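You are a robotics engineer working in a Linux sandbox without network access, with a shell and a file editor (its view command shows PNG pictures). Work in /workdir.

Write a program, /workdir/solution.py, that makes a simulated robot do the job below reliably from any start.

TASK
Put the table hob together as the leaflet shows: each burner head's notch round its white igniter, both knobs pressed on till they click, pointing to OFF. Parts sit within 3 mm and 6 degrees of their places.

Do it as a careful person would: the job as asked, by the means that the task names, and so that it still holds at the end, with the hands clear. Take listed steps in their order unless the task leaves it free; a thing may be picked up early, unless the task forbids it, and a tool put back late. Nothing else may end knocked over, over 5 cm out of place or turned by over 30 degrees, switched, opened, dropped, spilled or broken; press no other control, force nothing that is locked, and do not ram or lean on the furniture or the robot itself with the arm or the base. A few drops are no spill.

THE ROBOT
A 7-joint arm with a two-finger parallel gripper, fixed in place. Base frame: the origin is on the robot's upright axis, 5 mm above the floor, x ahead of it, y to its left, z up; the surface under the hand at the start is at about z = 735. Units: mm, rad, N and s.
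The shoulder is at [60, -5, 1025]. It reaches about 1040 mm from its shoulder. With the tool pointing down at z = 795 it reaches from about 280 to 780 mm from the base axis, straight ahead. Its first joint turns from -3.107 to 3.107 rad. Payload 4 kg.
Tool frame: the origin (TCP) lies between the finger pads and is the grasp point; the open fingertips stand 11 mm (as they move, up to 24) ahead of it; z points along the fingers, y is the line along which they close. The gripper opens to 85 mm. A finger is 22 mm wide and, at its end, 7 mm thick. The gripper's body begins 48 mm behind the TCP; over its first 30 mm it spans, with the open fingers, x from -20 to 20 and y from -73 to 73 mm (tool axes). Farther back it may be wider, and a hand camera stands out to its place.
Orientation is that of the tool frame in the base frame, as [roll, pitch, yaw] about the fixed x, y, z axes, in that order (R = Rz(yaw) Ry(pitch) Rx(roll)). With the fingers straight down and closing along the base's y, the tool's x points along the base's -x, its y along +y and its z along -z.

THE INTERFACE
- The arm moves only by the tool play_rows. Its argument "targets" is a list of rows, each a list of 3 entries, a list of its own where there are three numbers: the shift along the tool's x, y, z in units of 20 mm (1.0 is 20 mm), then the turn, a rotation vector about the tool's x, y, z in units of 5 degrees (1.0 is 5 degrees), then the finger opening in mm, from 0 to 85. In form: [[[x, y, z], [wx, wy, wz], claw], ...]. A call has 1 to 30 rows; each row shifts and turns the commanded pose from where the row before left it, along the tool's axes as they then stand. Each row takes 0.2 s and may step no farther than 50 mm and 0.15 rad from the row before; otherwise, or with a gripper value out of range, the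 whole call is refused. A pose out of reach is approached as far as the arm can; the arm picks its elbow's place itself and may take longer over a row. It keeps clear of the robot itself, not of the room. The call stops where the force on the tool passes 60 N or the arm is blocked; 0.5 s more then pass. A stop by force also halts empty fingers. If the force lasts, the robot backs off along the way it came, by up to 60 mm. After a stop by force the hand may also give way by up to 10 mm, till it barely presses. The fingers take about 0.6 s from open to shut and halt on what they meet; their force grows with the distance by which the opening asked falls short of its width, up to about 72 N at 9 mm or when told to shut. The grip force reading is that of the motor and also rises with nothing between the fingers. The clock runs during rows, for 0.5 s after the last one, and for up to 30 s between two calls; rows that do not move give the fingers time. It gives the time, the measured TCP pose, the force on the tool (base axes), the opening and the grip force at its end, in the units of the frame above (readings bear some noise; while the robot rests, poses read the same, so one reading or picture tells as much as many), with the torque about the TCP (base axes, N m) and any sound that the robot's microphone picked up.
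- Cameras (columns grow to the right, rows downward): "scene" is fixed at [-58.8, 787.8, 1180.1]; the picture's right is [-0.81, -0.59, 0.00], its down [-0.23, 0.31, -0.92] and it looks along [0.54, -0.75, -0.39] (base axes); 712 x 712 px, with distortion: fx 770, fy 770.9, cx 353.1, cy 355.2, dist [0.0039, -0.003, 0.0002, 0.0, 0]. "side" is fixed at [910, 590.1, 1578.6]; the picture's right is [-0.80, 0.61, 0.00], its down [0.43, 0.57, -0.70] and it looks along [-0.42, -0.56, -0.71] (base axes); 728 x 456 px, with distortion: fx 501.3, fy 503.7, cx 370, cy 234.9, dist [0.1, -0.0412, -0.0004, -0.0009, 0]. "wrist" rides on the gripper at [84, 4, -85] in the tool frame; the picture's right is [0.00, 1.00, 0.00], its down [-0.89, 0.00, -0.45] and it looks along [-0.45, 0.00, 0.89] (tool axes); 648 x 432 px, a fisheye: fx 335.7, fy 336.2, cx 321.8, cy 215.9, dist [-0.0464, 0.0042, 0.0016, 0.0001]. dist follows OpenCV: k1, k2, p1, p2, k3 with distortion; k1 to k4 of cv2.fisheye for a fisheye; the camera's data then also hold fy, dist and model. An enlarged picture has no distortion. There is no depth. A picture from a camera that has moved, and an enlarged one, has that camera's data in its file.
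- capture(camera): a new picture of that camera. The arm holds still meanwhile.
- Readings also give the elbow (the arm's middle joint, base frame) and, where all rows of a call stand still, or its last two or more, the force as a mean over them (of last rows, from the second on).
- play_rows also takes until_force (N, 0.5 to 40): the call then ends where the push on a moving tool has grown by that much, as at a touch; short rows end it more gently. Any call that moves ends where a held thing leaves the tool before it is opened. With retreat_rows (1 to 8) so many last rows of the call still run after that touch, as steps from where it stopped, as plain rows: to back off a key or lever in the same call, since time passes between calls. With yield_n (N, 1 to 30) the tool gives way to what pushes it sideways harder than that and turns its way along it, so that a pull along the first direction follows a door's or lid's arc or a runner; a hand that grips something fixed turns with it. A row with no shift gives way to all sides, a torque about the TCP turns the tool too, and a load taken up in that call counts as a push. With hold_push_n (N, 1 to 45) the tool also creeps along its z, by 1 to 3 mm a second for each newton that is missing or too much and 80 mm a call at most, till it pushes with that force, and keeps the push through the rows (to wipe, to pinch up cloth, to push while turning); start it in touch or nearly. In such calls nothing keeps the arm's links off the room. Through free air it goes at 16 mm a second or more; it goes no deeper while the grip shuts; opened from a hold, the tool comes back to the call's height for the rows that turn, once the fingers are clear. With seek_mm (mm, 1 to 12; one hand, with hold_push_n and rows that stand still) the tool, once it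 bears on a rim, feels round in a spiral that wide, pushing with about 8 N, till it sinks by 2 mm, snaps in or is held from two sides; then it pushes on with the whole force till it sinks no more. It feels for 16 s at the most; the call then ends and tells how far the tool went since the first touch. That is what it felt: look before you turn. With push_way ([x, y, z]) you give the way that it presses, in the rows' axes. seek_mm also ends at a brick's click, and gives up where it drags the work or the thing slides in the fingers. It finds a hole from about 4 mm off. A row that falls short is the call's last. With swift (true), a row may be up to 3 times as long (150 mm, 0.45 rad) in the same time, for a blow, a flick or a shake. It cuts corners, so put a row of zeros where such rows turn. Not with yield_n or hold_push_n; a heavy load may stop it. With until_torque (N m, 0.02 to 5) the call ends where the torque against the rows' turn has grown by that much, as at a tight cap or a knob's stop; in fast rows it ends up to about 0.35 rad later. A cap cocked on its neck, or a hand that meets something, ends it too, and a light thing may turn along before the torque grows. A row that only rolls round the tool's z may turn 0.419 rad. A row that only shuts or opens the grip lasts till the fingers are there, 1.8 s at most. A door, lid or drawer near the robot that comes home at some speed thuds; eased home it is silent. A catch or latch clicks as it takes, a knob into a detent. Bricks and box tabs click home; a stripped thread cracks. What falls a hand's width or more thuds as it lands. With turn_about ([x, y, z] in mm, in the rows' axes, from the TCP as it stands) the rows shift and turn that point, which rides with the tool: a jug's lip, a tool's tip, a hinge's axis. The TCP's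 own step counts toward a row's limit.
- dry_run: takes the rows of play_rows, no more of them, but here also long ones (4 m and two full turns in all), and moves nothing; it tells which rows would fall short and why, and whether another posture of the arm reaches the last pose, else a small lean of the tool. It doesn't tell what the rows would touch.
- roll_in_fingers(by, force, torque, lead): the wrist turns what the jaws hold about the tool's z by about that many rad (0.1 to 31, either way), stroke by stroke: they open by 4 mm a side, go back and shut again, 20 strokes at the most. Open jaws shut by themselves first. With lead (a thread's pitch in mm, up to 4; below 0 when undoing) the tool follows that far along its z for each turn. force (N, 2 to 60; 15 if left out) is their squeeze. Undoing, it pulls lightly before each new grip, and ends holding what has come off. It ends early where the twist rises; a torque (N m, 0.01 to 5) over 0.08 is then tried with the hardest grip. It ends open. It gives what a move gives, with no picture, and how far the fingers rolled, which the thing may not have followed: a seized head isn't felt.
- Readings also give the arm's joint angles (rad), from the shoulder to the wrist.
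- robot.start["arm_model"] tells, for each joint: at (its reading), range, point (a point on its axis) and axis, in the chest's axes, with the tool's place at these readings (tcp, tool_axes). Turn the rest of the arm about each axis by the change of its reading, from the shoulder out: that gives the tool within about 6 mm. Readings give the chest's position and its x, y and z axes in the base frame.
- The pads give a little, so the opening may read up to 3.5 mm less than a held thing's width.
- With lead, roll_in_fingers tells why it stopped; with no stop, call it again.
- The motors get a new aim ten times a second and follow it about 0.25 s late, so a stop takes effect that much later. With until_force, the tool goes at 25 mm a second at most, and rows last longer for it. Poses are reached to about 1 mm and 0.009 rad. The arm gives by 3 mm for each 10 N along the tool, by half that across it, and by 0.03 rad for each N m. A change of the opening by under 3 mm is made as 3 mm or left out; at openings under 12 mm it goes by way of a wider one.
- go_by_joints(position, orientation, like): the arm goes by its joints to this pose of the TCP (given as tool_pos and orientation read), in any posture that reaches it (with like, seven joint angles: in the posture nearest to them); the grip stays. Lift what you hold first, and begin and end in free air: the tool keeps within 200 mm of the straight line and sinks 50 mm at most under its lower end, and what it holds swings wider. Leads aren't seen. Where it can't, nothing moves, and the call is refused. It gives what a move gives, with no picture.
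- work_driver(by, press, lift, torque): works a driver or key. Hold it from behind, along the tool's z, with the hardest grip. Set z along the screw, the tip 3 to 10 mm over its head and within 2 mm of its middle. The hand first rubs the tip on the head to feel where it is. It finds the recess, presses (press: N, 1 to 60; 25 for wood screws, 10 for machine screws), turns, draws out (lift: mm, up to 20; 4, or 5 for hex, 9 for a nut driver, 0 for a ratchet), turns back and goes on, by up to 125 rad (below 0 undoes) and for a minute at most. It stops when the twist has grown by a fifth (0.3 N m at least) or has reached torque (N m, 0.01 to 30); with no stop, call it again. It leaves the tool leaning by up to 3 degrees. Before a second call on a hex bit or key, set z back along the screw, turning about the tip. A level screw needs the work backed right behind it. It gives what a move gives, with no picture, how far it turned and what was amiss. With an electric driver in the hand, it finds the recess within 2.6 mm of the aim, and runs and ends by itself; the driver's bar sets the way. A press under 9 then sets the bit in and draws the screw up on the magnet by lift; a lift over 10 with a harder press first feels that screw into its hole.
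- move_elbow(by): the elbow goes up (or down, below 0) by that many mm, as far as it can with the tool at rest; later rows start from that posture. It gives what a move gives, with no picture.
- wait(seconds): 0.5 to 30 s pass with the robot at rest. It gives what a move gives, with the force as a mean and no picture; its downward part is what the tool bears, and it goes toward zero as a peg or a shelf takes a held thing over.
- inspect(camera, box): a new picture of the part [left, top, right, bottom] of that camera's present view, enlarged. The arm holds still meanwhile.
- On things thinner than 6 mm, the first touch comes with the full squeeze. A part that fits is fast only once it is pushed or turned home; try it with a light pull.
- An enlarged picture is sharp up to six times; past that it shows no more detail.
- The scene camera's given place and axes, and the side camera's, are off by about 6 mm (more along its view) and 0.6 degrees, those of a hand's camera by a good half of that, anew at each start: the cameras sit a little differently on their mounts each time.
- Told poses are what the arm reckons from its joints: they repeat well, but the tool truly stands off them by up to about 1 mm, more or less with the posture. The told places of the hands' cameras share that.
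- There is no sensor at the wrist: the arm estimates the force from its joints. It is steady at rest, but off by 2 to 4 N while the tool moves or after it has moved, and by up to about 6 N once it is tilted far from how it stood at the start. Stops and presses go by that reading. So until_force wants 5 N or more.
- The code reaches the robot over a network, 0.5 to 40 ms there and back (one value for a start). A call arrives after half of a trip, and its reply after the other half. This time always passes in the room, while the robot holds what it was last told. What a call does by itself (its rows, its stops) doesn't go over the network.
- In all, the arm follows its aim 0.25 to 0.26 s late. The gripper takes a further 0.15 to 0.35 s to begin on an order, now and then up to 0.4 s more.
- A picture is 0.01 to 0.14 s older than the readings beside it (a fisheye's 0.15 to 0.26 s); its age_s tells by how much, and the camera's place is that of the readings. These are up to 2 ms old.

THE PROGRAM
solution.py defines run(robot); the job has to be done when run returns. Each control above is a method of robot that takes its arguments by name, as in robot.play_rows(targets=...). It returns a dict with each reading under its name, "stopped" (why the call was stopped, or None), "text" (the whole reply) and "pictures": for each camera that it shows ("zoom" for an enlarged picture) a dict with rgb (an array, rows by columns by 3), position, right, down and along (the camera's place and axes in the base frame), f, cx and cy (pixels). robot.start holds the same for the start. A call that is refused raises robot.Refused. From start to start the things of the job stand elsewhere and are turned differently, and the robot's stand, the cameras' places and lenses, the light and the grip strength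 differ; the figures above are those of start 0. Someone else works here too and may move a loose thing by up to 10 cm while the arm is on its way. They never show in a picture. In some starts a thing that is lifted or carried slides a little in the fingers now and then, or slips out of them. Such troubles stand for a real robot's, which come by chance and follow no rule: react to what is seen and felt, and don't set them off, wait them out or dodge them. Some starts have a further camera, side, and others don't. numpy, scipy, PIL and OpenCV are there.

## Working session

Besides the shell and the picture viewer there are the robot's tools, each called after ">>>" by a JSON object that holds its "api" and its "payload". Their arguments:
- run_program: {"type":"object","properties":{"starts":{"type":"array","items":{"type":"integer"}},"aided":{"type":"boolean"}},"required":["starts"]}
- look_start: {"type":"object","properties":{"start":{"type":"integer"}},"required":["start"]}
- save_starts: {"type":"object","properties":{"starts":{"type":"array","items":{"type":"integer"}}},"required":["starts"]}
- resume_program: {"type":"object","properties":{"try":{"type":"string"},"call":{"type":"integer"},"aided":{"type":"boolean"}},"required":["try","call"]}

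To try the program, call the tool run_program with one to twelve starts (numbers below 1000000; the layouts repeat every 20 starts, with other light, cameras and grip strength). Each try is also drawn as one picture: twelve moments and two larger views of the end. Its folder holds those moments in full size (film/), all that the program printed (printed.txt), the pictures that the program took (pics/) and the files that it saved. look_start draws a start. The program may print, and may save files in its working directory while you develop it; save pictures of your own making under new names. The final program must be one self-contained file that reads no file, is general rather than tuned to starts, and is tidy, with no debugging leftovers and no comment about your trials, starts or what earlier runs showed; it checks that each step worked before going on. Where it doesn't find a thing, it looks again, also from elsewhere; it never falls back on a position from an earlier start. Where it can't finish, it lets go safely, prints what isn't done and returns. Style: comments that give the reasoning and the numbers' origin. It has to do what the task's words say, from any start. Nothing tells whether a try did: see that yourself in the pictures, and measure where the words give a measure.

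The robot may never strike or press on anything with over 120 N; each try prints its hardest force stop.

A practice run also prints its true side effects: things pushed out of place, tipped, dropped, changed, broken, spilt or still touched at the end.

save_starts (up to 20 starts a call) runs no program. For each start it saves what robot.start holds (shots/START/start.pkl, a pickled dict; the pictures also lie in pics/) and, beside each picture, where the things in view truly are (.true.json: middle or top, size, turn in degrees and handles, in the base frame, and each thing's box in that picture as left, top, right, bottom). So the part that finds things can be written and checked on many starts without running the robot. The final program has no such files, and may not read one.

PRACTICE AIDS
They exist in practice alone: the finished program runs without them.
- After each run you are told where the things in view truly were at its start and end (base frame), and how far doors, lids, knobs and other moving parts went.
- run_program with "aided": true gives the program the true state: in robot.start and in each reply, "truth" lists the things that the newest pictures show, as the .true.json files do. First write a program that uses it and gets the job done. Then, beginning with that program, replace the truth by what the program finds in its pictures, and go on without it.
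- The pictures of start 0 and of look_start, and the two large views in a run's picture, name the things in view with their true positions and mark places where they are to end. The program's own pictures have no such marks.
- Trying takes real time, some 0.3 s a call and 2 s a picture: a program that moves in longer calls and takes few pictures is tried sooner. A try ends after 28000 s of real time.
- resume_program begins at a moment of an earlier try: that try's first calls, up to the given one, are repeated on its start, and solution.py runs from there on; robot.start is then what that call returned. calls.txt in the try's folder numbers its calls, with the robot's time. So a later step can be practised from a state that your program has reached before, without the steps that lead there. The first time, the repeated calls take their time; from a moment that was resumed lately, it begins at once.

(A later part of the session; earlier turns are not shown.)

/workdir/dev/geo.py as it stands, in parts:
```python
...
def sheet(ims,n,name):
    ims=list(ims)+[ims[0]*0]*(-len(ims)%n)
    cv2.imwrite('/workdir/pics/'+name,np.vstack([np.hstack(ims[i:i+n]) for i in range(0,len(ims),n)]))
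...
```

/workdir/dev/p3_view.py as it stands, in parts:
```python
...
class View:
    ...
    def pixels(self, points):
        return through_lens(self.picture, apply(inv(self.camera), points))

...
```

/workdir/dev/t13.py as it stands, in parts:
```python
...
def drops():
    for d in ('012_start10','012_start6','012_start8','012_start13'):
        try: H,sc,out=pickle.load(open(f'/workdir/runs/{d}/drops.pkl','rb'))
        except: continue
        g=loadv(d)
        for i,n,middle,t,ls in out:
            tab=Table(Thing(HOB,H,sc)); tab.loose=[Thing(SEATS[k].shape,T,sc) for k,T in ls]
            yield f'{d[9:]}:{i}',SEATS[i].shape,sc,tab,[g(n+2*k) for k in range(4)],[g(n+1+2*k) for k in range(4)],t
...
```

```bash
cd /workdir/dev && cat p3_view.py p4_find.py p5_arm.py
```

```text
from p2_kit import *
#<<<


# ---------------------------------------------------------------------------
# Pictures, and fitting shapes to their edges
# ---------------------------------------------------------------------------

def camera_pose(picture):
    T = pose(picture["position"])
    axes = np.array([picture["right"], picture["down"], picture["along"]]).T
    T[:3, :3] = Rotation.from_matrix(axes).as_matrix()
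    return T


def through_lens(picture, points):
    """Pixels of points given in the camera's frame."""
    x, y, z = np.moveaxis(points, -1, 0)
    if picture.get("model") == "fisheye":
        r = np.maximum(np.hypot(x, y), 1e-9)
        angle = np.arctan2(r, z)
        gain = angle * np.polyval([*picture["dist"][3::-1], 1], angle ** 2) / r
    else:
        # The fixed cameras only give a first bearing, so their slight distortion is left out.
        gain = 1 / np.maximum(z, 1e-3)
    return np.stack([picture["f"] * x * gain + picture["cx"],
                     picture.get("fy", picture["f"]) * y * gain + picture["cy"]], axis=-1)


def sample(image, pixels):
    return cv2.remap(image, pixels.astype(np.float32), None, cv2.INTER_LINEAR)


class View:
    """A wrist picture with its camera's pose, the hand in it and its edge strengths."""

    def __init__(self, picture, camera, hand):
        self.picture, self.camera, self.hand = picture, camera, hand
        # The root evens out the contrast of edges in shade and in sunlight.
        self.tone = cv2.GaussianBlur(np.sqrt(picture["rgb"].astype(np.float32) + 8), (0, 0), 1.0)
        gx = cv2.Scharr(self.tone, cv2.CV_32F, 1, 0) / 32
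        gy = cv2.Scharr(self.tone, cv2.CV_32F, 0, 1) / 32
        self.tensor = np.dstack([dot(gx, gx), dot(gx, gy), dot(gy, gy), self.tone.mean(2)])
        # An edge counts half when it is this strong: well over the camera's grain.
        self.faint = 0.06 + 2.0 * np.sqrt(np.median(self.tensor[..., 0] + self.tensor[..., 2]))

    @property
    def eye(self):
        return self.camera[:3, 3]

    def pixels(self, points):
        return through_lens(self.picture, apply(inv(self.camera), points))

    def inside(self, pixels):
        height, width = self.tone.shape[:2]
        return np.all((pixels > 3) & (pixels < (width - 4, height - 4)), axis=-1)

    def shows(self, thing):
        return self.inside(self.pixels(thing.points)).mean() > 0.8

    def edges_of(self, thing, others=()):
        """The thing's visible edge samples: own places, pixels, outward normals, is outline."""
        own, out, outline = thing.shape.seen_from(thing.to_own(self.eye))
        points = thing.to_base(own)
        pixels = self.pixels(points)
        tangent = np.cross(unit(points - self.eye), out @ thing.T[:3, :3].T)
        along = unit(self.pixels(points + 0.2 * tangent) - pixels)
        keep = self.inside(pixels)
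        if thing.shape is not OPEN_PADS:
            keep &= ~self.hand.hides(points, self.eye, 1.0)
        for other in others:
            keep &= ~other.hides(points, self.eye, -0.35)
        return own[keep], pixels[keep], along[keep, ::-1] * [1, -1], outline[keep]

    def edges_near(self, pixels, normals, dark_inside, reach):
        """Offsets and weights (0 to 1) of the picture's edges along each normal."""
        steps = np.arange(-reach - 1, reach + 2.0)
        g = sample(self.tensor, pixels[:, None] + steps[:, None] * normals[:, None])
        nx, ny = normals[:, :1], normals[:, 1:]
        across = np.maximum(g[..., 0] * nx * nx + 2 * g[..., 1] * nx * ny + g[..., 2] * ny * ny, 0)
        slope = np.sqrt(across)
        before, here, after = slope[:, :-2], slope[:, 1:-1], slope[:, 2:]
        peak = (here > before) & (here >= after)
        shift = peak * 0.5 * (after - before) / np.maximum(2 * here - before - after, 1e-6)
        # An edge that runs over 22 degrees off the expected way counts for nothing.
        power = np.maximum(across - 6 * (g[..., 0] + g[..., 2] - across), 0)[:, 1:-1]
        # Only a glint can make a black thing lighter than its ground.
        reverse = dark_inside[:, None] & (g[:, 2:, 3] < g[:, :-2, 3])
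        return steps[1:-1] + shift, peak * (1 - 0.75 * reverse) * power / (power + self.faint ** 2)


class Match:
    """The picture edges of one view that lie near a thing's expected edges."""

    def __init__(self, view, thing, others, blur):
        self.view, self.thing = view, thing
        self.own, self.pixels, self.normals, outline = view.edges_of(thing, others)
        if len(self.own):
            depth = apply(inv(view.camera), thing.to_base(self.own))[:, 2].mean()
            self.per_mm = view.picture["f"] / max(depth, 40)
            self.blur = max(blur * self.per_mm, 0.9)
            self.offsets, self.weights = view.edges_near(
                self.pixels, self.normals, outline & thing.shape.black, np.ceil(3 * self.blur))

    def moved(self, by):
        """How far each sample moves along its normal as thing (0:7) and camera (7:13) change."""
        thing = self.thing if self.thing.shape is OPEN_PADS else self.thing.changed(by)
        points = apply(inv(self.view.camera @ pose(by[7:10], by[10:])), thing.to_base(self.own))
        return dot(through_lens(self.view.picture, points) - self.pixels, self.normals)

    def pull(self, moved):
        """For each sample: the offset of the edges that draw it, and how strongly (0 to 1)."""
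        w = self.weights * np.exp(-0.5 * ((self.offsets - moved[:, None]) / self.blur) ** 2)
        return dot(w * w, self.offsets) / (dot(w, w) + 1e-12), w.max(1)


def matches_of(thing, views, others, blur):
    found = [Match(view, thing, others, blur) for view in views]
    return [match for match in found if len(match.own)]


def borne_out(thing, views, others, blur):
    """For each visible edge sample: how clearly (0 to 1) its picture has an edge there."""
    matches = matches_of(thing, views, others, blur)
    return np.concatenate([[]] + [match.pull(np.zeros(len(match.own)))[1] for match in matches])


def agreement(thing, views, others=(), blur=0.35):
    """The share (0 to 1) of the thing's visible edges that the pictures bear out."""
    samples = borne_out(thing, views, others, blur)
    return samples.sum() / max(len(samples), 40)


def evidence(thing, views, others=(), blur=0.35):
    """Like agreement, but a pose that explains more edges wins; chance bears out under 0.3."""
    return np.sum(borne_out(thing, views, others, blur) - 0.3)


def fit(thing, views, freedoms, blurs, others=(), camera_spread=np.zeros(6)):
    """Draws a thing onto the pictures' edges, from coarse blurs (mm) to fine ones.

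    Each row of freedoms is a way in which it may be off (see Thing.changed), as long as is
    likely. camera_spread frees the camera's seat too: the open pads then count as well, since
    they tie the camera to the fingers, and the views are corrected.
    """
    basis = block_diag(freedoms, np.diag(camera_spread))
    basis = basis[basis.any(axis=1)]
    total = np.zeros(len(basis))
    for blur in blurs:
        matches = matches_of(thing, views, others, blur)
        if camera_spread.any():
            for view in views:
                matches += matches_of(Thing(OPEN_PADS, view.hand.T), [view], (), blur)
        slopes = [np.column_stack([m.moved(1e-3 * by) for by in basis]) * 1e3 for m in matches]
        x = np.zeros(len(basis))
        for _ in range(8):
            A, b = np.eye(len(basis)), -total
            for match, J in zip(matches, slopes):
                target, w = match.pull(J @ x)
                # Neighbouring samples err alike, so each is trusted less than its blur says.
                w = w / (2 * match.blur) ** 2
                A, b = A + J.T @ (J * w[:, None]), b + J.T @ (w * target)
            x = np.linalg.solve(A, b)
        total, step = total + x, x @ basis
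        thing = thing.changed(step)
        for view in views:
            view.camera = view.camera @ pose(step[7:10], step[10:])
    return thing


def loose(side=0.0, height=0.0, tilt=0.0, yaw=0.0, scale=0.0):
    return np.diag([side, side, height, tilt, tilt, yaw, scale])


def plane_grid(middle, half, step):
    """Points of a level square; rows run along the base's y, columns along its x."""
    ticks = np.arange(-half, half + step / 2, step)
    x, y = np.meshgrid(ticks, ticks)
    return np.dstack([x, y, 0 * x]) + middle
from p3_view import *
#<<<


# ---------------------------------------------------------------------------
# Finding things
# ---------------------------------------------------------------------------

COARSE = (2, 1.5, 1.1, 0.8, 0.5, 0.3)    # blurs for a guess that is up to 4 mm off
FINE = (1.1, 0.8, 0.5, 0.3, 0.2)         # and for one that is up to 2 mm off


def blue_patch(picture, camera, height):
    """Middle, yaw and length of the largest blue patch on a level plane, or None."""
    step = 4.0
    grid = plane_grid((300, 0, height), 800, step)
    seen = apply(inv(camera), grid)
    rgb = sample(cv2.GaussianBlur(picture["rgb"], (0, 0), 1.5), through_lens(picture, seen))
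    red, _, blue = np.moveaxis(rgb.astype(float), -1, 0)
    blueness = (blue - red) / (blue + red + 30) * (unit(seen)[..., 2] > 0.4)
    # The boards may look bluish too, but never half as much as the hob's enamel.
    mask = (blueness > max(0.13, 0.55 * cv2.blur(blueness, (15, 15)).max())).astype(np.uint8)
    mask = cv2.morphologyEx(mask, cv2.MORPH_OPEN, np.ones((5, 5), np.uint8))
    outlines = cv2.findContours(mask, cv2.RETR_EXTERNAL, cv2.CHAIN_APPROX_SIMPLE)[0]
    outline = max(outlines, key=cv2.contourArea, default=None)
    if outline is None or cv2.contourArea(outline) * step ** 2 < 0.2 * 360 * 220:
        return None
    middle, sides, degrees = cv2.minAreaRect(outline)
    yaw = np.radians(degrees + 90 * (sides[0] < sides[1]))
    return grid[0, 0] + step * np.append(middle, 0), yaw, step * (max(sides) + 1)


def find_hob(view, height):
    """The hob in one view from above, taking its top to lie at this height; or None."""
    patch = blue_patch(view.picture, view.camera, height)
    if patch is None:
        return None
    middle, yaw, length = patch
    # The burners lie 28 mm behind the top's middle. Glare may shorten the patch.
    guesses = [Thing(HOB, spin(yaw + flip, middle) @ pose((0, 28 * scale, 0)), scale)
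               for flip in (0, np.pi) for scale in (np.clip(length / 360, 0.85, 1.15), 1.0)]
    fits = [fit(guess, [view], loose(20, 0, 0, 0.1, 0.06), (12, 8, 5, 3, 2, 1, 0.5)) for guess in guesses]
    return max(fits, key=lambda hob: agreement(hob, [view]))


def calibrate(hob, views):
    """Fits the hob and the camera's true seat together to views from several sides.

    The seat is told to be off by some 3 mm and 0.3 degrees (0.006 rad).
    """
    levels = [Thing(HOB, raised(hob.T, by), hob.scale * (1 - by / (views[0].eye[2] - hob.place[2])))
              for by in range(-30, 31, 6)]
    hob = max(levels, key=lambda level: agreement(level, views, blur=4))
    for shape, blurs in ((HOB, (6, 4, 3, 2, 1.4)), (FITTINGS, (1.4, 1, 0.7, 0.5, 0.3, 0.2))):
        hob = fit(Thing(shape, hob.T, hob.scale), views, loose(5, 10, 0.003, 0.02, 0.03), blurs,
                  camera_spread=np.repeat([3.5, 0.006], 3))
    return Thing(HOB, hob.T, hob.scale)


def ring_scores(view, grid, radius):
    """For each point of a level 1 mm grid: how well a circle round it shows."""
    pixels = view.pixels(grid)
    flat = sample(view.tone, pixels)
    flat -= cv2.GaussianBlur(flat, (0, 0), 2.0)     # soft shadows and shading drop out
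    gx, gy = (cv2.Scharr(flat, cv2.CV_32F, i, 1 - i) / 32 for i in (1, 0))
    xx, xy, yy = dot(gx, gx), dot(gx, gy), dot(gy, gy)
    weight = view.inside(pixels) / (xx + yy + 9 * view.faint ** 2)
    x, y, _ = np.moveaxis(plane_grid((0, 0, 0), int(radius) + 4, 1.0), -1, 0)
    ring = np.exp(-0.5 * ((np.hypot(x, y) - radius) / (0.6 + 0.012 * radius)) ** 2)
    # Directions enter by their double angle, so that light-on-dark equals dark-on-light.
    angle = 2 * np.arctan2(y, x)
    return sum(cv2.filter2D(field * weight, -1, ring * wave / ring.sum(), borderType=cv2.BORDER_CONSTANT)
               for field, wave in ((xx - yy, np.cos(angle)), (2 * xy, np.sin(angle))))


def best_of(things, views, others, blur=0.35):
    return max(things, key=lambda thing: agreement(thing, views, others, blur))


def turned_to_fit(thing, views, others):
    """The thing, turned about its axis to where its notch, mark or arms show best."""
    steps = round(thing.shape.period / 0.16)
    yaws = 0.08 * np.arange(-steps, steps + 1)
    return best_of([thing.at(thing.T @ spin(yaw)) for yaw in yaws], views, others, 0.7)


def refine(thing, views, others, blurs=FINE):
    return fit(thing, views, loose(3, 3, 0.1, 0.05 * bool(thing.shape.period)), blurs, others)


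def settle(thing, views, others):
    """Fits a part that lies within some 3 mm of a guess, turned any way, maybe leaning."""
    thing = fit(thing, views, loose(2, 1), (1.5, 0.8), others)
    return refine(turned_to_fit(thing, views, others), views, others, COARSE)


def candidates(view, shape, scale, middle, half, others, count):
    """The likeliest poses of a part that stands near middle, up to 5 mm higher or lower."""
    grid = plane_grid(middle, half, 1.0)
    score = sum(ring_scores(view, grid + UP * z * scale, r * scale) for r, z in shape.rings)
    peaks = score == cv2.dilate(score, np.ones((7, 7)))
    guesses = [Thing(shape, pose(place + (view.eye - place) * rise / (view.eye - place)[2]), scale)
               for place in grid[peaks][np.argsort(-score[peaks])[:30]] for rise in (-BOARD / 2, BOARD / 2)]
    guesses = sorted(filter(view.shows, guesses), key=lambda guess: -agreement(guess, [view], others, 1.2))
    return [settle(guess, [view], others) for guess in guesses[:count]]


def examine(thing, views, others):
    """A thorough fit: from the leans that one side on a board gives, then from all round."""
    lean = min(BOARD / (1.3 * thing.shape.radius), 0.26)
    ways = [spin(yaw)[:3, 0] for yaw in np.arange(8) * np.pi / 4]
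    pivot = UP * np.mean([z for _, z in thing.shape.rings])
    guesses = [thing.at(pose(thing.to_base(pivot), lean * way) @ pose(-pivot * thing.scale))
               for way in [0 * UP] + ways]
    fits = [settle(guess, views, others) for guess in guesses] + [refine(thing, views, others)]
    thing = best_of(fits, views, others)
    fits = [refine(thing.at(pose(4 * way) @ thing.T), views, others, COARSE) for way in ways + [UP, -UP]]
    return refine(best_of([thing] + fits, views, others), views, others)


def centred(shape, scale, T):
    """A thing whose middle, rather than its underside, lies at a pose."""
    return Thing(shape, T @ pose(-UP * shape.height * scale / 2), scale)


@lru_cache(maxsize=None)
def stencils(shape):
    """A shape's edges in many attitudes, 10 pixels in radius, as mixtures of 60 patterns."""
    attitudes = [pose(turn=turn) for turn in Rotation.random(1200, random_state=0).as_rotvec()]
    # Seen edge-on, a part looks like any straight edge.
    attitudes = [T for T in attitudes if abs(T[2, 2]) > 0.25]
    drawn = []
    for T in attitudes:
        thing = centred(shape, 10 / shape.radius, T)
        own, out, _ = shape.seen_from(thing.to_own(-1e4 * UP))
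        columns, rows = (3 * thing.to_base(own)[:, :2] + 43.5).astype(int).T
        angle = 2 * np.arctan2(out @ T[1, :3], out @ T[0, :3])
        fine = np.zeros((87, 87, 2), np.float32)
        fine[rows, columns] = np.column_stack([np.cos(angle), np.sin(angle)])
        drawn.append(unit(cv2.GaussianBlur(fine, (0, 0), 1.8)[1::3, 1::3].ravel()))
    patterns = np.linalg.svd(drawn, full_matrices=False)[2][:60]
    return attitudes, patterns @ np.transpose(drawn), patterns.reshape(-1, 29, 29, 2)


def sightings(view, shape, scale, distances, count):
    """The likeliest poses of a part that may lie any way up; two at most for each spot."""
    attitudes, mixtures, patterns = stencils(shape)
    xx, xy, yy, _ = np.moveaxis(view.tensor, -1, 0)
    ways = np.dstack([xx - yy, 2 * xy]) / (xx + yy + FA * view.faint ** 2)[..., None]
    lens, peaks = view.picture, []
    for distance in distances:
        shrink = 10 * distance / (shape.radius * scale * lens["f"])
        field = cv2.resize(ways.astype(np.float32), None, None, shrink, shrink, cv2.INTER_AREA)
        clutter = np.sqrt(cv2.blur(dot(field, field), (25, 25)) + CL * shrink ** 2)
        field = np.pad(field, ((14, 14), (14, 14), (0, 0)))
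        shares = np.dstack([cv2.matchTemplate(field, pattern, cv2.TM_CCORR) for pattern in patterns])
        score = np.array([(row @ mixtures).max(1) for row in shares]) / clutter
        for row, column in np.argwhere(score == cv2.dilate(score, np.ones((11, 11)))):
            pixel = (np.array([column, row]) + 0.5) / shrink - 0.5
            ray = np.append((pixel - (lens["cx"], lens["cy"])) / lens["f"], 1)
            T = pose(ray * distance, np.cross(UP, unit(ray))) @ attitudes[(shares[row, column] @ mixtures).argmax()]
            peaks.append((score[row, column], ray, centred(shape, scale, view.camera @ T)))
    found, rays = [], []
    for _, ray, thing in sorted(peaks, key=lambda peak: -peak[0]):
        if len(found) < count and sum(norm(ray - other) * max(distances) < shape.radius for other in rays) < 2:
            rays.append(ray)
            found.append(thing)
    return found
import os
FA=float(os.environ.get('FA',4));CL=float(os.environ.get('CL',.1))
from p4_find import *
#<<<


# ---------------------------------------------------------------------------
# The arm
# ---------------------------------------------------------------------------

class Arm:
    """Moves the tool to poses in the base frame and takes wrist pictures."""

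    def __init__(self, robot):
        self.robot = robot
        self.opening = 85.0
        self.heard = ""
        self.note(robot.start)
        model = robot.start["arm_model"]
        points = np.array(model["point"])
        self.shoulder = np.append(points[0, :2], points[1, 2]) + robot.start["chest position"]
        self.links = norm(np.diff([points[1], points[3], points[5], model["tcp"]], axis=0), axis=1)
        self.lens = robot.start["pictures"]["wrist"]
        self.told_mount = inv(self.T) @ camera_pose(self.lens)
        self.mount_error = np.eye(4)    # from the camera's told pose to its true one
        self.wrist = Shape(12.0)        # what stands out behind the gripper, as the scene shows it
        self.wrist.box((-22, -22, -45), (22, 22, 2), at=self.told_mount)
        self.wrist.box((-46, -46, -260), (95, 46, -150))

    def call(self, control, **arguments):
        try:
            return getattr(self.robot, control)(**arguments)
        except self.robot.Refused as refusal:
            raise Trouble(f"the robot refused {control} ({refusal})") from refusal

    def note(self, reply):
        self.reply = reply
        self.T = pose(reply["tool_pos"], Rotation.from_euler("xyz", reply["orientation"]).as_rotvec())
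        self.angles = np.array(reply["joint angles"])
        self.width = reply["width"]
        self.heard += str(reply.get("heard", ""))
        self.at_rest = False

    @property
    def mount(self):
        return self.told_mount @ self.mount_error

    def bearing(self, place):
        return np.arctan2(place[1] - self.shoulder[1], place[0] - self.shoulder[0])

    def posture(self, T):
        """Joint angles for a tool pose with the elbow straight up (small offsets ignored)."""
        upper, fore, hand = self.links
        wrist = T[:3, 3] - hand * T[:3, 2]
        span = norm(wrist - self.shoulder)
        bend = np.arccos(np.clip((span ** 2 - upper ** 2 - fore ** 2) / (2 * upper * fore), -1, 1))
        lean = (np.arccos((wrist - self.shoulder)[2] / span)
                - np.arctan2(fore * np.sin(bend), upper + fore * np.cos(bend)))
        R = inv(spin(self.bearing(wrist)) @ pose(turn=(0, lean + bend, 0))) @ T @ spin(np.pi)
        return np.array([self.bearing(wrist), lean, 0.0, bend, -np.arctan2(R[1, 2], R[0, 2]),
                         tilt_of(R), -np.arctan2(R[2, 1], -R[2, 0])])

    def strain(self, T):
        """0 for an easy pose, growing toward the joints' ends, and infinite beyond them."""
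        _, _, _, bend, twist, wrist, roll = np.abs(self.posture(T))
        if not (0.25 < bend < 2.45 and 0.25 < wrist < 1.97 and twist < 1.6):
            return np.inf
        near = [(0.7 - bend) / 0.3, (bend - 2.2) / 0.2, (0.6 - wrist) / 0.25, (wrist - 1.7) / 0.2,
                (twist - 0.7) / 0.6, (roll - 2.0) / 0.6]
        return float(np.sum(np.maximum(near, 0) ** 2) + 0.05 * roll ** 2)

    def path(self, start, goal, step=40.0):
        """Poses along a straight way, turning the way round that the last joint allows."""
        def heading(T, roll):
            q = self.posture(T)
            return q[0] + roll + wrap(yaw_of(T) - q[0] - roll)

        yaw = heading(goal, self.posture(goal)[6]) - heading(start, self.angles[6])
        if abs(wrap(yaw)) < 0.2 and norm(goal[:3, 3] - start[:3, 3]) < 200:
            yaw = wrap(yaw)     # a small correction is left to the elbow, even at the joint's end
        rest = turn_of(inv(start) @ spin(-yaw) @ goal)
        shift = goal[:3, 3] - start[:3, 3]
        # A row may turn by 0.15 rad at most.
        count = int(max(norm(shift) / step, (abs(yaw) + norm(rest)) / 0.14)) + 1
        poses = []
        for t in np.arange(1, count + 1) / count:
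            poses.append(spin(yaw * t) @ start @ pose(turn=rest * t))
            poses[-1][:3, 3] = start[:3, 3] + shift * t
        return poses

    def play(self, poses, **options):
        """Runs through poses from the measured one; False if a call was stopped."""
        rows = []
        for before, after in zip([self.T] + poses, poses):
            change = inv(before) @ after
            rows.append([(change[:3, 3] / 20).tolist(), (np.degrees(turn_of(change)) / 5).tolist(),
                         float(self.opening)])
        for first in range(0, len(rows), 30):
            self.note(self.call("play_rows", targets=rows[first:first + 30], **options))
            if self.reply["stopped"]:
                return False
        return True

    def move(self, goal, step=40.0, **options):
        return self.play(self.path(self.T, goal, step), **options)

    def rest(self):
        # The arm settles for about a second, and a picture may be 0.26 s old.
        if not self.at_rest:
            self.note(self.call("wait", seconds=0.9))
            self.at_rest = True

    def go(self, goal, step=40.0, within=3.0, **options):
        """A move through free air, corrected till the tool is within that many mm."""
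        for _ in range(4):
            if self.off(goal) < within:
                return
            if not self.move(goal, step, **options):
                raise Trouble(f"the arm was stopped ({self.reply['stopped']})")
            if within < 1:
                self.rest()
        if self.off(goal) > 4 * within:
            raise Trouble("the arm fell short of a pose")

    def off(self, goal):
        """How far the tool is from a pose, a turn counting at 40 mm from the TCP."""
        return max(norm(goal[:3, 3] - self.T[:3, 3]), 40 * norm(turn_of(inv(goal) @ self.T)))

    def swing(self, goal):
        """Goes by the joints, which also brings the elbow up; only for high, free air."""
        self.note(self.call(
            "go_by_joints", position=goal[:3, 3].tolist(), like=np.clip(self.posture(goal), -3, 3).tolist(),
            orientation=Rotation.from_matrix(goal[:3, :3]).as_euler("xyz").tolist()))

    def set_fingers(self, opening):
        self.opening = float(np.clip(opening, 0, 85))
        self.play([self.T] * 3)

    def holds_something(self):
        return self.width > self.opening + 0.8

    def hand(self):
        return Thing(hand_shape(np.clip(self.width, 0, 85)), self.T)

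    def bulk(self, T, width):
        """Points all over the hand, the camera and the wrist for a tool pose."""
        return apply(T, np.vstack([hand_shape(width).edges[::2, :3], self.wrist.edges[:, :3]]))

    def look(self, middle=None, radius=None):
        """The whole wrist picture, or an enlarged one of a ball round a point."""
        self.rest()
        if middle is None:
            picture = self.call("capture", camera="wrist")["pictures"]["wrist"]
        else:
            seen = apply(inv(self.T @ self.mount), middle)
            half = self.lens["f"] * np.arctan(radius / norm(seen))
            size = np.array(self.lens["rgb"].shape[1::-1])
            centre = np.clip(through_lens(self.lens, seen), 20, size - 20)
            box = np.clip([centre - half, centre + half], 0, size - 1).astype(int)
            picture = self.call("inspect", camera="wrist", box=box.ravel().tolist())["pictures"]["zoom"]
        return View(picture, camera_pose(picture) @ self.mount_error, self.hand())

    def viewpoint(self, target, distance, yaw, pitch):
        """A tool pose that has the target mid-way between the picture's top and the fingers."""
        return hand_down(yaw, pitch, target) @ pose(-self.mount[:3, 3] - distance * SIGHT)


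SIGHT = np.array([-0.26, 0.0, 0.966])   # that line of sight, in the tool frame
```

```bash
cd /workdir/dev && cat head.py p6_job.py; cat t13.py rep.py
```

```text
"""Puts the table hob together in the leaflet's order.

The wrist camera finds the hob and is calibrated on it. Every part is then found by fitting
its edges, picked up, measured again in the hand against its seat, lowered by feel and
looked at once more; a part that was moved, slipped or sits badly is fetched again.
"""
from p5_arm import *
#<<<


# ---------------------------------------------------------------------------
# The table: what lies where
# ---------------------------------------------------------------------------

SURE = 0.5      # a part shows 0.55 to 0.9 of its edges, a chance likeness under 0.45
SEEN = 0.35     # enough where a part is expected to the millimetre


class Table:
    """The hob, the loose parts and the fitted ones, as they were last seen."""

    def __init__(self, hob):
        self.hob = hob
        self.loose = []
        self.fitted = {}    # by seat
        # No wall can stand within the hull of the robot and of the things that were seen.
        self.open_ground = np.vstack([hob.points[:, :2], (0, 150), (0, -150)])

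    @property
    def top(self):
        return self.hob.place[2] - HOB_HEIGHT * self.hob.scale

    def others(self, *but):
        return [thing for thing in (self.hob, *self.loose, *self.fitted.values()) if thing not in but]

    def add(self, thing):
        self.loose.append(thing)
        self.open_ground = np.vstack([self.open_ground, thing.points[::5, :2]])

    def missing(self, shape):
        return (sum(seat.shape is shape for seat in SEATS)
                - sum(thing.shape is shape for thing in self.others()))

    def seat_pose(self, seat):
        return self.hob.T @ pose(np.array(seat.place) * self.hob.scale)

    def mark_fitted(self, seat, views):
        """Whether the views show a seat's part where it belongs; if so, it is noted."""
        self.fitted.pop(seat, None)
        others, period = self.others(), seat.shape.period
        ideal = Thing(seat.shape, self.seat_pose(seat), self.hob.scale)
        level = fit(ideal, views, loose(2, 1, 0, 0.05 * bool(period)), COARSE, others)
        # One view tells a lean poorly, so a lean counts only where it fits clearly better.
        leaning = refine(level, views, others, COARSE)
        shown = agreement(level, views, others) > max(SEEN, agreement(leaning, views, others) - 0.15)
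        error = inv(ideal.T) @ level.T
        # The task allows 3 mm and 6 degrees; a little is left for errors of sight.
        if shown and norm(error[:3, 3]) < 2.7 and abs(yaw_of(error)) < np.radians(5):
            self.fitted[seat] = level
        return seat in self.fitted

    def follow_hob(self, guess, views, freedoms, held=()):
        """Fits the hob anew and moves the fitted parts with it; False if it isn't there."""
        def carried(T):
            return {seat: part.at(T @ inv(self.hob.T) @ part.T) for seat, part in self.fitted.items()}

        others = [*carried(guess).values(), *held]
        seen = fit(Thing(FITTINGS, guess, self.hob.scale), views, freedoms, COARSE, others)
        if agreement(seen, views, others) < SEEN:
            return False
        self.fitted, self.hob = carried(seen.T), self.hob.at(seen.T)
        return True

    def overlap(self, thing):
        """The largest share of a thing's edges that would lie in the table or in another thing."""
        points = thing.points + 3 * UP
        return max([np.mean(points[:, 2] < self.top - 5)]
                   + [np.mean(other.distance(points) == 0) for other in self.others()])

    def is_free(self, thing):
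        """Whether a part can lie there: not in anything, and not round another part."""
        return self.overlap(thing) < 0.03 and all(norm((other.middle - thing.middle)[:2]) > 20
                                                  for other in self.others(self.hob))

    def scan(self, areas):
        """Looks for the missing parts in (view, middle, half size) areas."""
        # In this order, each kind is known before another one could be mistaken for it.
        for shape in (SUPPORT, DISH, LARGE_CAP, SMALL_CAP, KNOB, LARGE_HEAD, SMALL_HEAD):
            if not self.missing(shape):
                continue
            others = self.others()
            found = [(agreement(thing, [view], others), thing, view) for view, middle, half in areas
                     for thing in candidates(view, shape, self.hob.scale, middle, half, others, 4)]
            for share, thing, view in sorted(found, key=lambda entry: -entry[0]):
                if share > 0.3 and self.missing(shape) and self.is_free(thing):
                    if share < SURE:
                        thing = examine(thing, [view], others)
                    if agreement(thing, [view], others) > SURE and self.is_free(thing):
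                        self.add(thing)

    def clearance(self, points, *but):
        return min(thing.distance(points).min() for thing in self.others(*but))

    def trespass(self, points):
        """A cost for reaching toward a wall, or toward the leaflet behind the hob."""
        sides = ConvexHull(self.open_ground).equations
        outside = (points[:, :2] @ sides[:, :2].T + sides[:, 2]).max()
        # The leaflet is about as long as the hob, may stand off to a side, and leans back.
        x, y, z = self.hob.to_own(points).T
        behind = np.minimum(330 - np.abs(x), y - 120 - 0.5 * (z + HOB_HEIGHT)).max()
        return max(outside, 0) / 15 + max(behind, 0) / 15


# ---------------------------------------------------------------------------
# The job
# ---------------------------------------------------------------------------

GAP = 7.0       # room between each open pad and a part

# hold: the tool's pose in the part's frame; turn: the part's turn on its seat.
Plan = namedtuple("Plan", "hold width turn")
# taken_at: the tool's pose at the grip; height: the TCP's, for the part to clear everything.
Load = namedtuple("Load", "taken_at height")


def measure_hob(arm, spot):
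    """Looks for the hob round a spot on its top's level, and calibrates the wrist camera on it."""
    arm.swing(arm.viewpoint(spot, 400, arm.bearing(spot), 0.2))
    view = arm.look()
    hob = find_hob(view, spot[2])
    if hob is None or agreement(hob, [view]) < SEEN:
        raise Trouble("no hob shows there")
    middle = hob.to_base(HOB_MIDDLE)
    views = []
    # Near and far, left and right: that tells the camera's seat and the hob's size apart.
    for distance, yaw, pitch in ((400, 0, 0.2), (200, 0, 0.25), (260, 1.7, -0.3),
                                 (220, 0, -0.2), (260, -1.7, -0.3)):
        arm.go(arm.viewpoint(middle, distance, arm.bearing(middle) + yaw, pitch))
        views.append(arm.look(middle, 0.55 * distance))
        views += [arm.look(hob.to_base((x, 0, 10)), 65) for x in (-BURNER_X, BURNER_X)]
    hob = calibrate(hob, views)
    if min(agreement(hob, views[first:first + 3]) for first in range(0, len(views), 3)) < SEEN:
        raise Trouble("the views of the hob disagree")
    arm.mount_error = inv(camera_pose(views[0].picture)) @ views[0].camera
    return hob


def locate_hob(arm):
    """Tries where the first pictures show something blue, then ahead and to both sides."""
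    height = 735 + HOB_HEIGHT   # the table is told to lie at about z = 735
    patches = [blue_patch(picture, camera_pose(picture), height)
               for picture in arm.robot.start["pictures"].values()]
    spots = [patch[0] for patch in patches if patch]
    spots += [apply(spin(bearing), (480, 0, height)) for bearing in (0, 0.6, -0.6)]
    for spot in spots:
        if arm.strain(arm.viewpoint(spot, 400, arm.bearing(spot), 0.2)) < 10:
            with suppress(Trouble):
                return measure_hob(arm, spot)
    raise Trouble("the hob was not found")


class Job:
    def __init__(self, arm):
        self.arm = arm
        self.table = Table(locate_hob(arm))
        self.scale = self.table.hob.scale
        self.load = None    # while the fingers are shut on a part

    # --- moving about ---

    def travel(self, goal):
        """Goes over everything, turning only over the table's open middle."""
        arm, hob = self.arm, self.table.hob
        # Fitted pan supports stand 115 mm high, and the fingertips up to 24 mm under the TCP.
        height = self.load.height if self.load else self.table.top + 175
        way = [raised(T, max(height - T[2, 3], 0)) for T in (arm.T, goal)]
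        if arm.off(goal) > 150 or norm(turn_of(inv(arm.T) @ goal)) > 0.6:
            inward = [T.copy() for T in way]
            for T in inward:
                own = np.clip(hob.to_own(T[:3, 3]), (-300, -40, 0), (300, 40, 0))
                T[:2, 3] = hob.to_base(own)[:2]
            way[1:1] = inward
        for T in way:
            arm.go(T)
        arm.go(goal, 20)

    def withdraw(self):
        """Takes the hand high over the hob, and returns that pose."""
        middle = self.table.hob.to_base(HOB_MIDDLE)
        above = self.arm.viewpoint(middle, 400, self.arm.bearing(middle), 0.2)
        self.travel(above)
        return above

    def straighten(self):
        """Brings the elbow back up if it has wandered to a side."""
        if abs(self.arm.angles[2]) > 1.0:
            self.arm.swing(self.withdraw())

    def look_from_above(self, target, distance, radius, lean=(0, 0)):
        """An enlarged picture from an easy pose, its line of sight leaning as asked."""
        arm = self.arm
        poses = [arm.viewpoint(target, distance, arm.bearing(target) + yaw, pitch)
                 for yaw in np.arange(-1.8, 1.9, 0.6) for pitch in np.arange(-0.3, 0.9, 0.1)]
        self.travel(min(poses, key=lambda T: arm.strain(T) + self.table.trespass(arm.bulk(T, 85))
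                        + 20 * norm((T[:3, :3] @ SIGHT)[:2] - lean) ** 2))
        return arm.look(target, radius)

    # --- finding the parts ---

    def area(self, place, distance, half):
        middle = np.append(place[:2], self.table.top + BOARD / 2)
        return self.look_from_above(middle, distance, half), middle, half

    def survey(self):
        """Looks beside the hob, and if parts are still missing, again from other places."""
        table = self.table
        for spots in (((360, -110), (360, 60)), ((250, -170), (470, -30), (250, 150))):
            if any(table.missing(seat.shape) for seat in SEATS):
                table.scan([self.area(apply(table.hob.T, (side * x, y, 0)), 400, 230)
                            for side in (1, -1) for x, y in spots])

    def hunt(self, shape, place):
        """Looks from two sides for a part that went astray: it may lie on anything, and lean."""
        table = self.table
        middle = np.append(place[:2], table.top + 40)
        views = [self.look_from_above(middle, 330, 180, side * table.hob.T[:2, 0]) for side in (0.25, -0.25)]
        others = table.others()
        found = [refine(thing, views, others, (4, 3) + COARSE) for view in views for rise in range(-36, 70, 16)
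                 for thing in candidates(view, shape, self.scale, middle + UP * rise, 180, others, 3)]
        found = [thing for thing in found if table.overlap(thing) < 0.15
                 and all(norm(thing.middle - other.middle) > 10 for other in others if other.shape is shape)]
        if found:
            part = examine(best_of(found, views, others), views, others)
            if min(agreement(part, [view], others) for view in views) > 0.4:
                table.add(part)

    def locate(self, seat):
        """The nearest loose part for a seat, freshly fitted, and the view that shows it."""
        table = self.table
        for _ in range(4):
            if not any(thing.shape is seat.shape for thing in table.loose):
                self.survey()
            parts = [thing for thing in table.loose if thing.shape is seat.shape]
            if not parts:
                break
            part = min(parts, key=lambda thing: norm(thing.place - table.seat_pose(seat)[:3, 3]))
            # It, or a neighbour, may have been moved by up to 100 mm.
            area = self.area(part.place, 280, 115 + part.radius)
            for thing in [thing for thing in table.loose if area[0].shows(thing)]:
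                others = table.others(thing)
                if agreement(refine(thing, area[:1], others, COARSE), area[:1], others) < SEEN:
                    table.loose.remove(thing)
            table.scan([area])
            if part in table.loose:
                table.loose.remove(part)
                view = self.arm.look(part.middle, part.radius + 22)
                part = examine(part, [view], table.others())
                if agreement(part, [view], table.others()) > SURE:
                    table.add(part)
                    return part, view
        raise Trouble("the part was not found")

    # --- picking ---

    def crowding(self, T, width, part):
        """A cost for how near the open hand comes to anything but the part."""
        points = self.arm.bulk(T, min(width + 2 * GAP, 85))
        room = self.table.clearance(points, part)
        sunk = self.table.top + 0.5 - points[:, 2].min()
        return (max(12 - room, 0) / 3) ** 2 + 100 * (room < 1.5) + 5 * max(sunk, 0) + self.table.trespass(points)

    def plan(self, part, seat):
        """The hold that is easiest and roomiest both where the part lies and at its seat."""
        arm, seat_pose = self.arm, self.table.seat_pose(seat)
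        options = []
        for grip in grips_of(part.shape):
            width = grip.width * self.scale
            # Leaning about the closing line adds reach; a pad's corner then dips, so rise by that.
            for pitch in np.arange(-3, 7) * 0.1:
                tips = grip.tips * self.scale + UP * 11 * abs(np.sin(pitch))
                hold = hand_down(grip.yaw, pitch, tips) @ pose(-UP * fingertip(width))
                cost = (grip.cost + (pitch / 0.2) ** 2 + arm.strain(part.T @ hold)
                        + arm.strain(raised(part.T @ hold, 110)))
                if cost < np.inf:
                    options += [(cost + arm.strain(seat_pose @ spin(turn) @ hold), Plan(hold, width, turn))
                                for turn in np.arange(0, 6.2, part.shape.period or np.pi / 4)]
        best, lowest = None, np.inf
        for cost, plan in sorted(options, key=lambda option: option[0]):
            if cost >= lowest:
                break
            for T in (part.T, seat_pose @ spin(plan.turn)):
                if cost < lowest:
                    cost += self.crowding(T @ plan.hold, plan.width, part)
            if cost < lowest:
                best, lowest = plan, cost
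        if lowest > 100:
            raise Trouble("the hand can't get at the part")
        return best

    def pick(self, seat):
        """Grips a part for the seat, and returns the plan."""
        arm, table = self.arm, self.table
        part, top_view = self.locate(seat)
        plan = self.plan(part, seat)
        arm.set_fingers(plan.width + 2 * GAP)
        over = part.shape.height * self.scale + 15 + fingertip(plan.width) - plan.hold[2, 3]
        self.travel(part.T @ raised(plan.hold, over))
        # A last, slanting look: it gives height and lean, and shows if the part was moved.
        table.loose.remove(part)
        views = [top_view, arm.look(part.middle, part.radius + 15)]
        part = examine(part, views, table.others())
        if min(agreement(part, [view], table.others()) for view in views) < SEEN:
            raise Trouble("the part is no longer where it was")
        arm.go(part.T @ raised(plan.hold, over - 8), 10, 0.6)
        with suppress(Trouble):     # the tips may well touch down at the very end
            arm.go(part.T @ plan.hold, 3, 0.6, until_force=10)
        if arm.off(part.T @ plan.hold) > 3:
            raise Trouble("the fingers did not get down to the part")
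        highest = max(thing.points[:, 2].max() for thing in table.others())
        self.load = Load(arm.T, highest + 20 + plan.hold[2, 3])
        arm.set_fingers(plan.width - 9)     # 9 mm short gives the full squeeze
        arm.rest()
        if not -3.6 < arm.width - plan.width < 2:
            raise Trouble(f"the grip is {arm.width:.1f} mm wide, not {plan.width:.1f}")
        return plan

    # --- placing ---

    def in_hand(self, shape, plan):
        """Measures how the part sits in the fingers, and corrects the plan for it."""
        arm, others = self.arm, self.table.others()
        arm.rest()
        if not arm.holds_something():
            raise Trouble("the part slipped out")
        part = Thing(shape, arm.T @ inv(plan.hold), self.scale)
        views = [arm.look(part.middle, part.radius + 18)]
        # Between flat pads it can slide along them and swing about the closing line;
        # once it hangs by little, it also sags.
        x, y, z = plan.hold[:3, :3].T
        tips = apply(plan.hold, UP * (fingertip(plan.width) - 5))
        freedoms = np.array([(*shift, 0, 0, 0, 0) for shift in (2 * x, 0.5 * y, 2 * z)]
                            + [(*np.cross(tips, turn), *turn, 0) for turn in (0.015 * x, 0.05 * y, 0.015 * z)])
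        slid = best_of([fit(part.changed(slide * freedoms[2] + sag * freedoms[3]), views, 2 * freedoms,
                            (3,) + COARSE, others) for slide in (0, 1.5, 3) for sag in (-5, 0, 5)], views, others)
        slid = fit(turned_to_fit(slid, views, others), views, freedoms, FINE, others)   # or it rolls
        part = fit(part, views, freedoms, FINE, others)
        if agreement(slid, views, others) > agreement(part, views, others) + 0.04:
            part = slid
        if agreement(part, views, others) < SEEN:
            raise Trouble("the part does not show in the hand as it was taken")
        return plan._replace(hold=inv(part.T) @ arm.T)

    def sight_hob(self, seat, held=()):
        """Fits the hob in the arm's present posture, whose errors then drop out."""
        arm, hob = self.arm, self.table.hob
        views = [arm.look(hob.to_base(HOB_MIDDLE), 170),
                 arm.look(hob.to_base(seat.place), seat.shape.radius + 20)]
        return views if self.table.follow_hob(hob.T, views, loose(3), held) else None

    def find_hob_again(self):
        """Looks for the hob from above: where it was, and failing that, all round."""
        table = self.table
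        views = [self.look_from_above(table.hob.to_base(HOB_MIDDLE), 330, 190)]
        if not table.follow_hob(table.hob.T, views, loose(3)):
            guess = find_hob(self.arm.look(), table.hob.place[2])
            views = [self.look_from_above(guess.to_base(HOB_MIDDLE), 330, 190)] if guess else []
            if not (views and table.follow_hob(guess.T, views, loose(3, 0, 0, 0.01))):
                raise Trouble("the hob was lost from sight")

    def carry(self, plan, seat):
        """Brings the part over its seat; returns the plan and the part's pose once seated."""
        arm, table = self.arm, self.table
        arm.go(raised(arm.T, 25), 6)
        plan = self.in_hand(seat.shape, plan)
        for _ in range(3):
            # From 45 mm up, the camera sees past the part to the stud or spindle under it.
            over = raised(table.seat_pose(seat) @ spin(plan.turn), seat.entry * self.scale + 45)
            self.travel(over @ plan.hold)
            plan = self.in_hand(seat.shape, plan)
            part = Thing(seat.shape, arm.T @ inv(plan.hold), self.scale)
            views = self.sight_hob(seat, [part])
            if views:
                # The close view alone gives the last tenths of a millimetre.
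                guide = table.fitted[seat.guide] if seat.guide else Thing(FITTINGS, table.hob.T, self.scale)
                seen = fit(guide, views[1:], loose(0.7), FINE, table.others(guide, table.hob) + [part])
                goal = table.seat_pose(seat) @ spin(plan.turn)
                goal[:2, 3] = (seen.middle if seat.guide else seen.to_base(seat.place))[:2]
                return plan, goal
            self.find_hob_again()
        raise Trouble("the seat was not found")

    def lower(self, goal):
        """Lowers the part till it bears; returns how far the tool stays over the goal."""
        # 2 mm a row: the arm's lag then adds under 10 N. The last millimetre presses with 3 N.
        self.arm.move(raised(goal, -1), 2, until_force=9)
        self.arm.rest()
        return self.arm.T[2, 3] - goal[2, 3]

    def press(self, force, **options):
        """Pushes straight down, and eases off again so that the hand won't lurch as it opens."""
        arm = self.arm
        down = (-UP @ arm.T[:3, :3]).tolist()
        arm.play([arm.T] * 15, hold_push_n=force, push_way=down, **options)
        arm.play([arm.T] * 8, hold_push_n=3, push_way=down)

    def push_home(self, shape, seated):
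        """Whether the part went onto its seat, the tool ending at the given pose."""
        arm = self.arm
        slack = 6 if shape is KNOB else 1.8     # a knob's spring bears from 3 mm over its seat
        if self.lower(seated) > slack and arm.holds_something():
            self.press(10, seek_mm=3)           # it bears on a rim: feel for the way in
        entered = arm.holds_something() and arm.T[2, 3] - seated[2, 3] < slack
        if entered and shape is KNOB:
            self.press(44)                      # push fits take up to 36 N; the reading errs by 4
            return "snap" in arm.heard or "click" in arm.heard
        return entered

    def release(self):
        """Opens the fingers, no wider than needed, and lifts the hand clear."""
        arm, self.load = self.arm, None
        arm.set_fingers(arm.width + 2 * GAP)
        arm.move(raised(arm.T, 60), 10)

    def set_down(self, plan, seat, goal):
        """Seats the held part and lets it go."""
        arm, entry = self.arm, seat.entry * self.scale
        arm.heard = ""
        for _ in range(3):
            arm.go(raised(goal, entry + 9) @ plan.hold, 8, until_force=15)
            plan = self.in_hand(seat.shape, plan)
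            arm.go(raised(goal, entry + 3) @ plan.hold, 5, 0.4)
            if self.push_home(seat.shape, goal @ plan.hold):
                return self.release()
        raise Trouble("the part would not go home")

    def shows_fitted(self, seat):
        middle = apply(self.table.seat_pose(seat), UP * seat.shape.height / 2)
        return self.table.mark_fitted(seat, [self.arm.look(middle, seat.shape.radius + 20)])

    def check(self, seat):
        """Whether a part sits as the task asks: seen from here, or in doubt from two more sides."""
        if self.shows_fitted(seat):
            return True
        self.find_hob_again()
        T = self.table.seat_pose(seat)
        views = [self.look_from_above(T[:3, 3], 230, seat.shape.radius + 30, side * T[:2, 0])
                 for side in (0.35, -0.35)]
        return self.table.mark_fitted(seat, views)

    # --- the whole job ---

    def let_go(self):
        """Sets a held part down, if it can where it was taken from."""
        arm, load = self.arm, self.load
        if load and arm.holds_something() and arm.off(load.taken_at) > 5:
            with suppress(Trouble):
                self.travel(raised(load.taken_at, 25))
            if arm.holds_something():
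                self.lower(raised(arm.T, load.taken_at[2, 3] - arm.T[2, 3]))
        self.release()

    def fit_part(self, seat):
        for _ in range(5):
            try:
                self.straighten()
                plan, goal = self.carry(self.pick(seat), seat)
                self.set_down(plan, seat, goal)
                if self.check(seat):
                    return
                print(f"{seat.name}: the part does not sit right")
            except Trouble as trouble:
                print(f"{seat.name}: {trouble}")
                self.let_go()
            if self.table.missing(seat.shape):
                self.hunt(seat.shape, self.arm.T[:3, 3])
        raise Trouble(f"the {seat.name} could not be fitted")

    def run(self):
        table = self.table
        self.survey()
        for seat in SEATS:
            self.fit_part(seat)
        # What lies on top could still have been brushed; the rest is held by its seat.
        for seat in [seat for seat in SEATS if seat.shape in (SUPPORT, KNOB)]:
            self.withdraw()
            if not self.check(seat):
                self.hunt(seat.shape, table.seat_pose(seat)[:3, 3])
                self.fit_part(seat)
        self.withdraw()


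def run(robot):
    job = None
    try:
        job = Job(Arm(robot))
        job.run()
        print("The hob is put together.")
    except Trouble as trouble:
        left = [seat.name for seat in SEATS if job is None or seat not in job.table.fitted]
        print(f"Stopped, as {trouble}. Not fitted: {', '.join(left) or 'nothing'}.")
import sys,time
from geo import *
from p6_job import *
def drops():
    for d in ('012_start10','012_start6','012_start8','012_start13'):
        try: H,sc,out=pickle.load(open(f'/workdir/runs/{d}/drops.pkl','rb'))
        except: continue
        g=loadv(d)
        for i,n,middle,t,ls in out:
            tab=Table(Thing(HOB,H,sc)); tab.loose=[Thing(SEATS[k].shape,T,sc) for k,T in ls]
            yield f'{d[9:]}:{i}',SEATS[i].shape,sc,tab,[g(n+2*k) for k in range(4)],[g(n+1+2*k) for k in range(4)],t
if __name__=='__main__':
  for j,(nm,sh,sc,tab,V,C,t) in enumerate(drops()):
    if j%2!=int(sys.argv[1]): continue
    t0=time.time(); o=''
    for v in V:
        S=sightings(v,sh,sc,np.geomspace(250,420,7),16)
        ray=unit(t['centre']-v.eye); e=[norm(np.cross(s.middle-v.eye,ray)) for s in S]
        k=[i for i in range(len(S)) if e[i]<.35*sh.radius]
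        o+=' | '+' '.join(f'#{i} d{dot(S[i].middle-t["centre"],ray):.0f} t{np.degrees(tilt_of(S[i].T)):.0f}' for i in k[:2])
    print(nm,t['tilt'],f'{time.time()-t0:.0f}s',o,flush=True)
import sys,glob,re,numpy as np
for d in sorted(glob.glob('/workdir/runs/'+sys.argv[1]+'_start*'),key=lambda s:int(s.split('start')[1])):
    try: Ls=open(d+'/log.txt').read().split('\n')
    except: continue
    num=lambda l:np.array(re.findall(r'-?\d+\.?\d*',l[l.rindex('['):]),float)
    low=[-num(l)[2] for l in Ls if 'lowered' in l]; se=[np.linalg.norm(num(l)[:3]) for l in Ls if 'seated True' in l]
    am={}
    for l in Ls:
        m=re.match(r'  see\[(\w+)\] ov(\d+) \S+ a=(\S+)',l)
        if m and float(m[3])>.2: am.setdefault(m[1],[]).append((float(m[3]),int(m[2])))
    cr=[max(map(float,l.split('crowd')[1].split())) for l in Ls if 'crowd' in l and 'plan' in l]
    print('##',d.split('/')[-1],[l for l in Ls if l[:3]=='end'][:1].__repr__()[:10],'n',len(se),'seat max %.1f'%max(se+[0]),'low',[float(x) for x in low if abs(x)>1.4],'crowd',max(cr+[0]),'tw',sum('play_rows twist' in l for l in Ls),' '.join(f'{k[:4]} {min(v)[0]}@{min(v)[1]}' for k,v in am.items()))
    for i,l in enumerate(Ls):
        if l[:2]=='!!' and 'put together' not in l or 'HUNT' in l or 'TRUE' in l or 'seated False' in l or 'moved False' in l or 'see[hunt]' in l and 'see[hunt]' not in Ls[i-1] or 'Error' in l: print('   ',i,l[:125])
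```

```bash
cd /workdir/dev && export OMP_NUM_THREADS=1 OPENBLAS_NUM_THREADS=1 && for c in "9 100" "9 0.5" "4 100"; do set -- $c; echo "== $c"; (FA=$1 CL=$2 python3 t13.py 0 > /tmp/a0 & FA=$1 CL=$2 python3 t13.py 1 > /tmp/a1; wait; cat /tmp/a0 /tmp/a1 | sed 's/ d-\?[0-9]* t[0-9]*//g'); done
```

```text
== 9 100
10:2 110 6s  |  |  |  | #7 #9
10:4 167 6s  | #2 #3 | #3 #5 | #3 #5 | #2 #3
10:9 132 17s  | #8 |  | #3 #5 | #7 #13
10:7 23 3s  | #0 #1 | #0 #1 | #0 #1 | #0 #1
6:5 165 10s  | #1 #2 | #1 #2 | #2 #3 | #0 #1
6:1 4 3s  | #0 #1 | #0 #1 | #0 #1 | #0 #1
8:8 0 17s  | #1 #4 | #0 #1 | #3 #5 | #0 #2
8:7 23 2s  | #0 #1 | #0 #1 | #0 #1 | #0 #1
10:3 90 10s  |  |  |  | 
10:8 90 17s  | #4 #7 | #14 |  | 
10:0 3 3s  | #0 #1 | #0 #1 | #0 #1 | #0 #1
6:2 176 6s  | #2 #3 | #3 #7 | #11 #13 | #4 #5
6:8 0 17s  | #2 #5 | #2 #4 | #7 #11 | #3 #5
6:7 11 3s  | #2 #3 | #1 #3 | #1 #2 | #2 #3
8:1 15 2s  | #0 #1 | #0 #1 | #0 #1 | #2 #3
13:5 -1 6s  |  | #10 |  | 
== 9 0.5
10:2 110 6s  |  |  |  | 
10:4 167 6s  | #2 #3 | #2 #3 | #2 #5 | #1 #3
10:9 132 17s  | #5 |  | #0 #4 | 
10:7 23 3s  | #0 #1 | #0 #1 | #0 #1 | #0 #1
6:5 165 10s  | #1 #2 | #0 #1 | #1 #2 | #0 #1
6:1 4 3s  | #2 #3 | #0 #1 | #0 #1 | #1 #3
8:8 0 16s  | #2 #3 | #0 #5 | #12 | #0 #1
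8:7 23 2s  | #0 #1 | #0 #1 | #0 #1 | #0 #1
10:3 90 10s  |  |  |  | 
10:8 90 17s  | #3 #4 |  |  | 
10:0 3 3s  | #0 #1 | #0 #1 | #0 #1 | #0 #1
6:2 176 6s  | #2 #3 | #4 #5 | #3 #4 | #4 #5
6:8 0 16s  | #3 #5 | #2 #6 | #10 | #3 #6
6:7 11 3s  | #2 #3 | #2 #3 | #2 #3 | #2 #3
8:1 15 2s  | #0 #1 | #0 #1 | #0 #1 | #2 #3
13:5 -1 6s  |  |  |  | 
== 4 100
10:2 110 6s  |  |  |  | #6 #12
10:4 167 6s  | #2 #3 | #2 #5 | #3 #5 | #2 #3
10:9 132 17s  | #8 | #6 | #2 #5 | #8
10:7 23 3s  | #0 #1 | #0 #1 | #0 #1 | #0 #1
6:5 165 10s  | #2 #3 | #1 #2 | #2 #3 | #0 #1
6:1 4 3s  | #0 #1 | #0 #1 | #0 #1 | #0 #1
8:8 0 16s  | #1 #2 | #0 #1 | #4 #5 | #0 #3
8:7 23 2s  | #0 #1 | #0 #1 | #0 #1 | #0 #1
10:3 90 10s  |  |  |  | 
10:8 90 17s  | #4 #5 |  |  | 
10:0 3 3s  | #0 #1 | #0 #1 | #0 #1 | #0 #1
6:2 176 6s  | #2 #3 | #5 #7 | #11 #12 | #4 #5
6:8 0 17s  | #3 #5 | #2 #5 | #6 | #3 #4
6:7 11 3s  | #2 #3 | #1 #3 | #0 #1 | #2 #3
8:1 15 2s  | #0 #1 | #0 #1 | #0 #1 | #1 #3
13:5 -1 6s  |  |  |  | 
```

```bash
cd /workdir/dev && export OMP_NUM_THREADS=1 && cat > t14.py <<'E'
from t13 import *
ims=[]
for nm,sh,sc,tab,V,C,t in drops():
    if nm in ('10:2','10:3','10:8','13:5'):
        for v in V:
            im=v.picture['rgb'][:,:,::-1].copy(); p=v.pixels(np.array(t['centre'])); cv2.circle(im,tuple(int(a) for a in p),60,(0,0,255),1); ims.append(cv2.resize(im,(400,400)))
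sheet(ims,4,'o.jpg')
E
python3 t14.py
```

```text
(no output)
```

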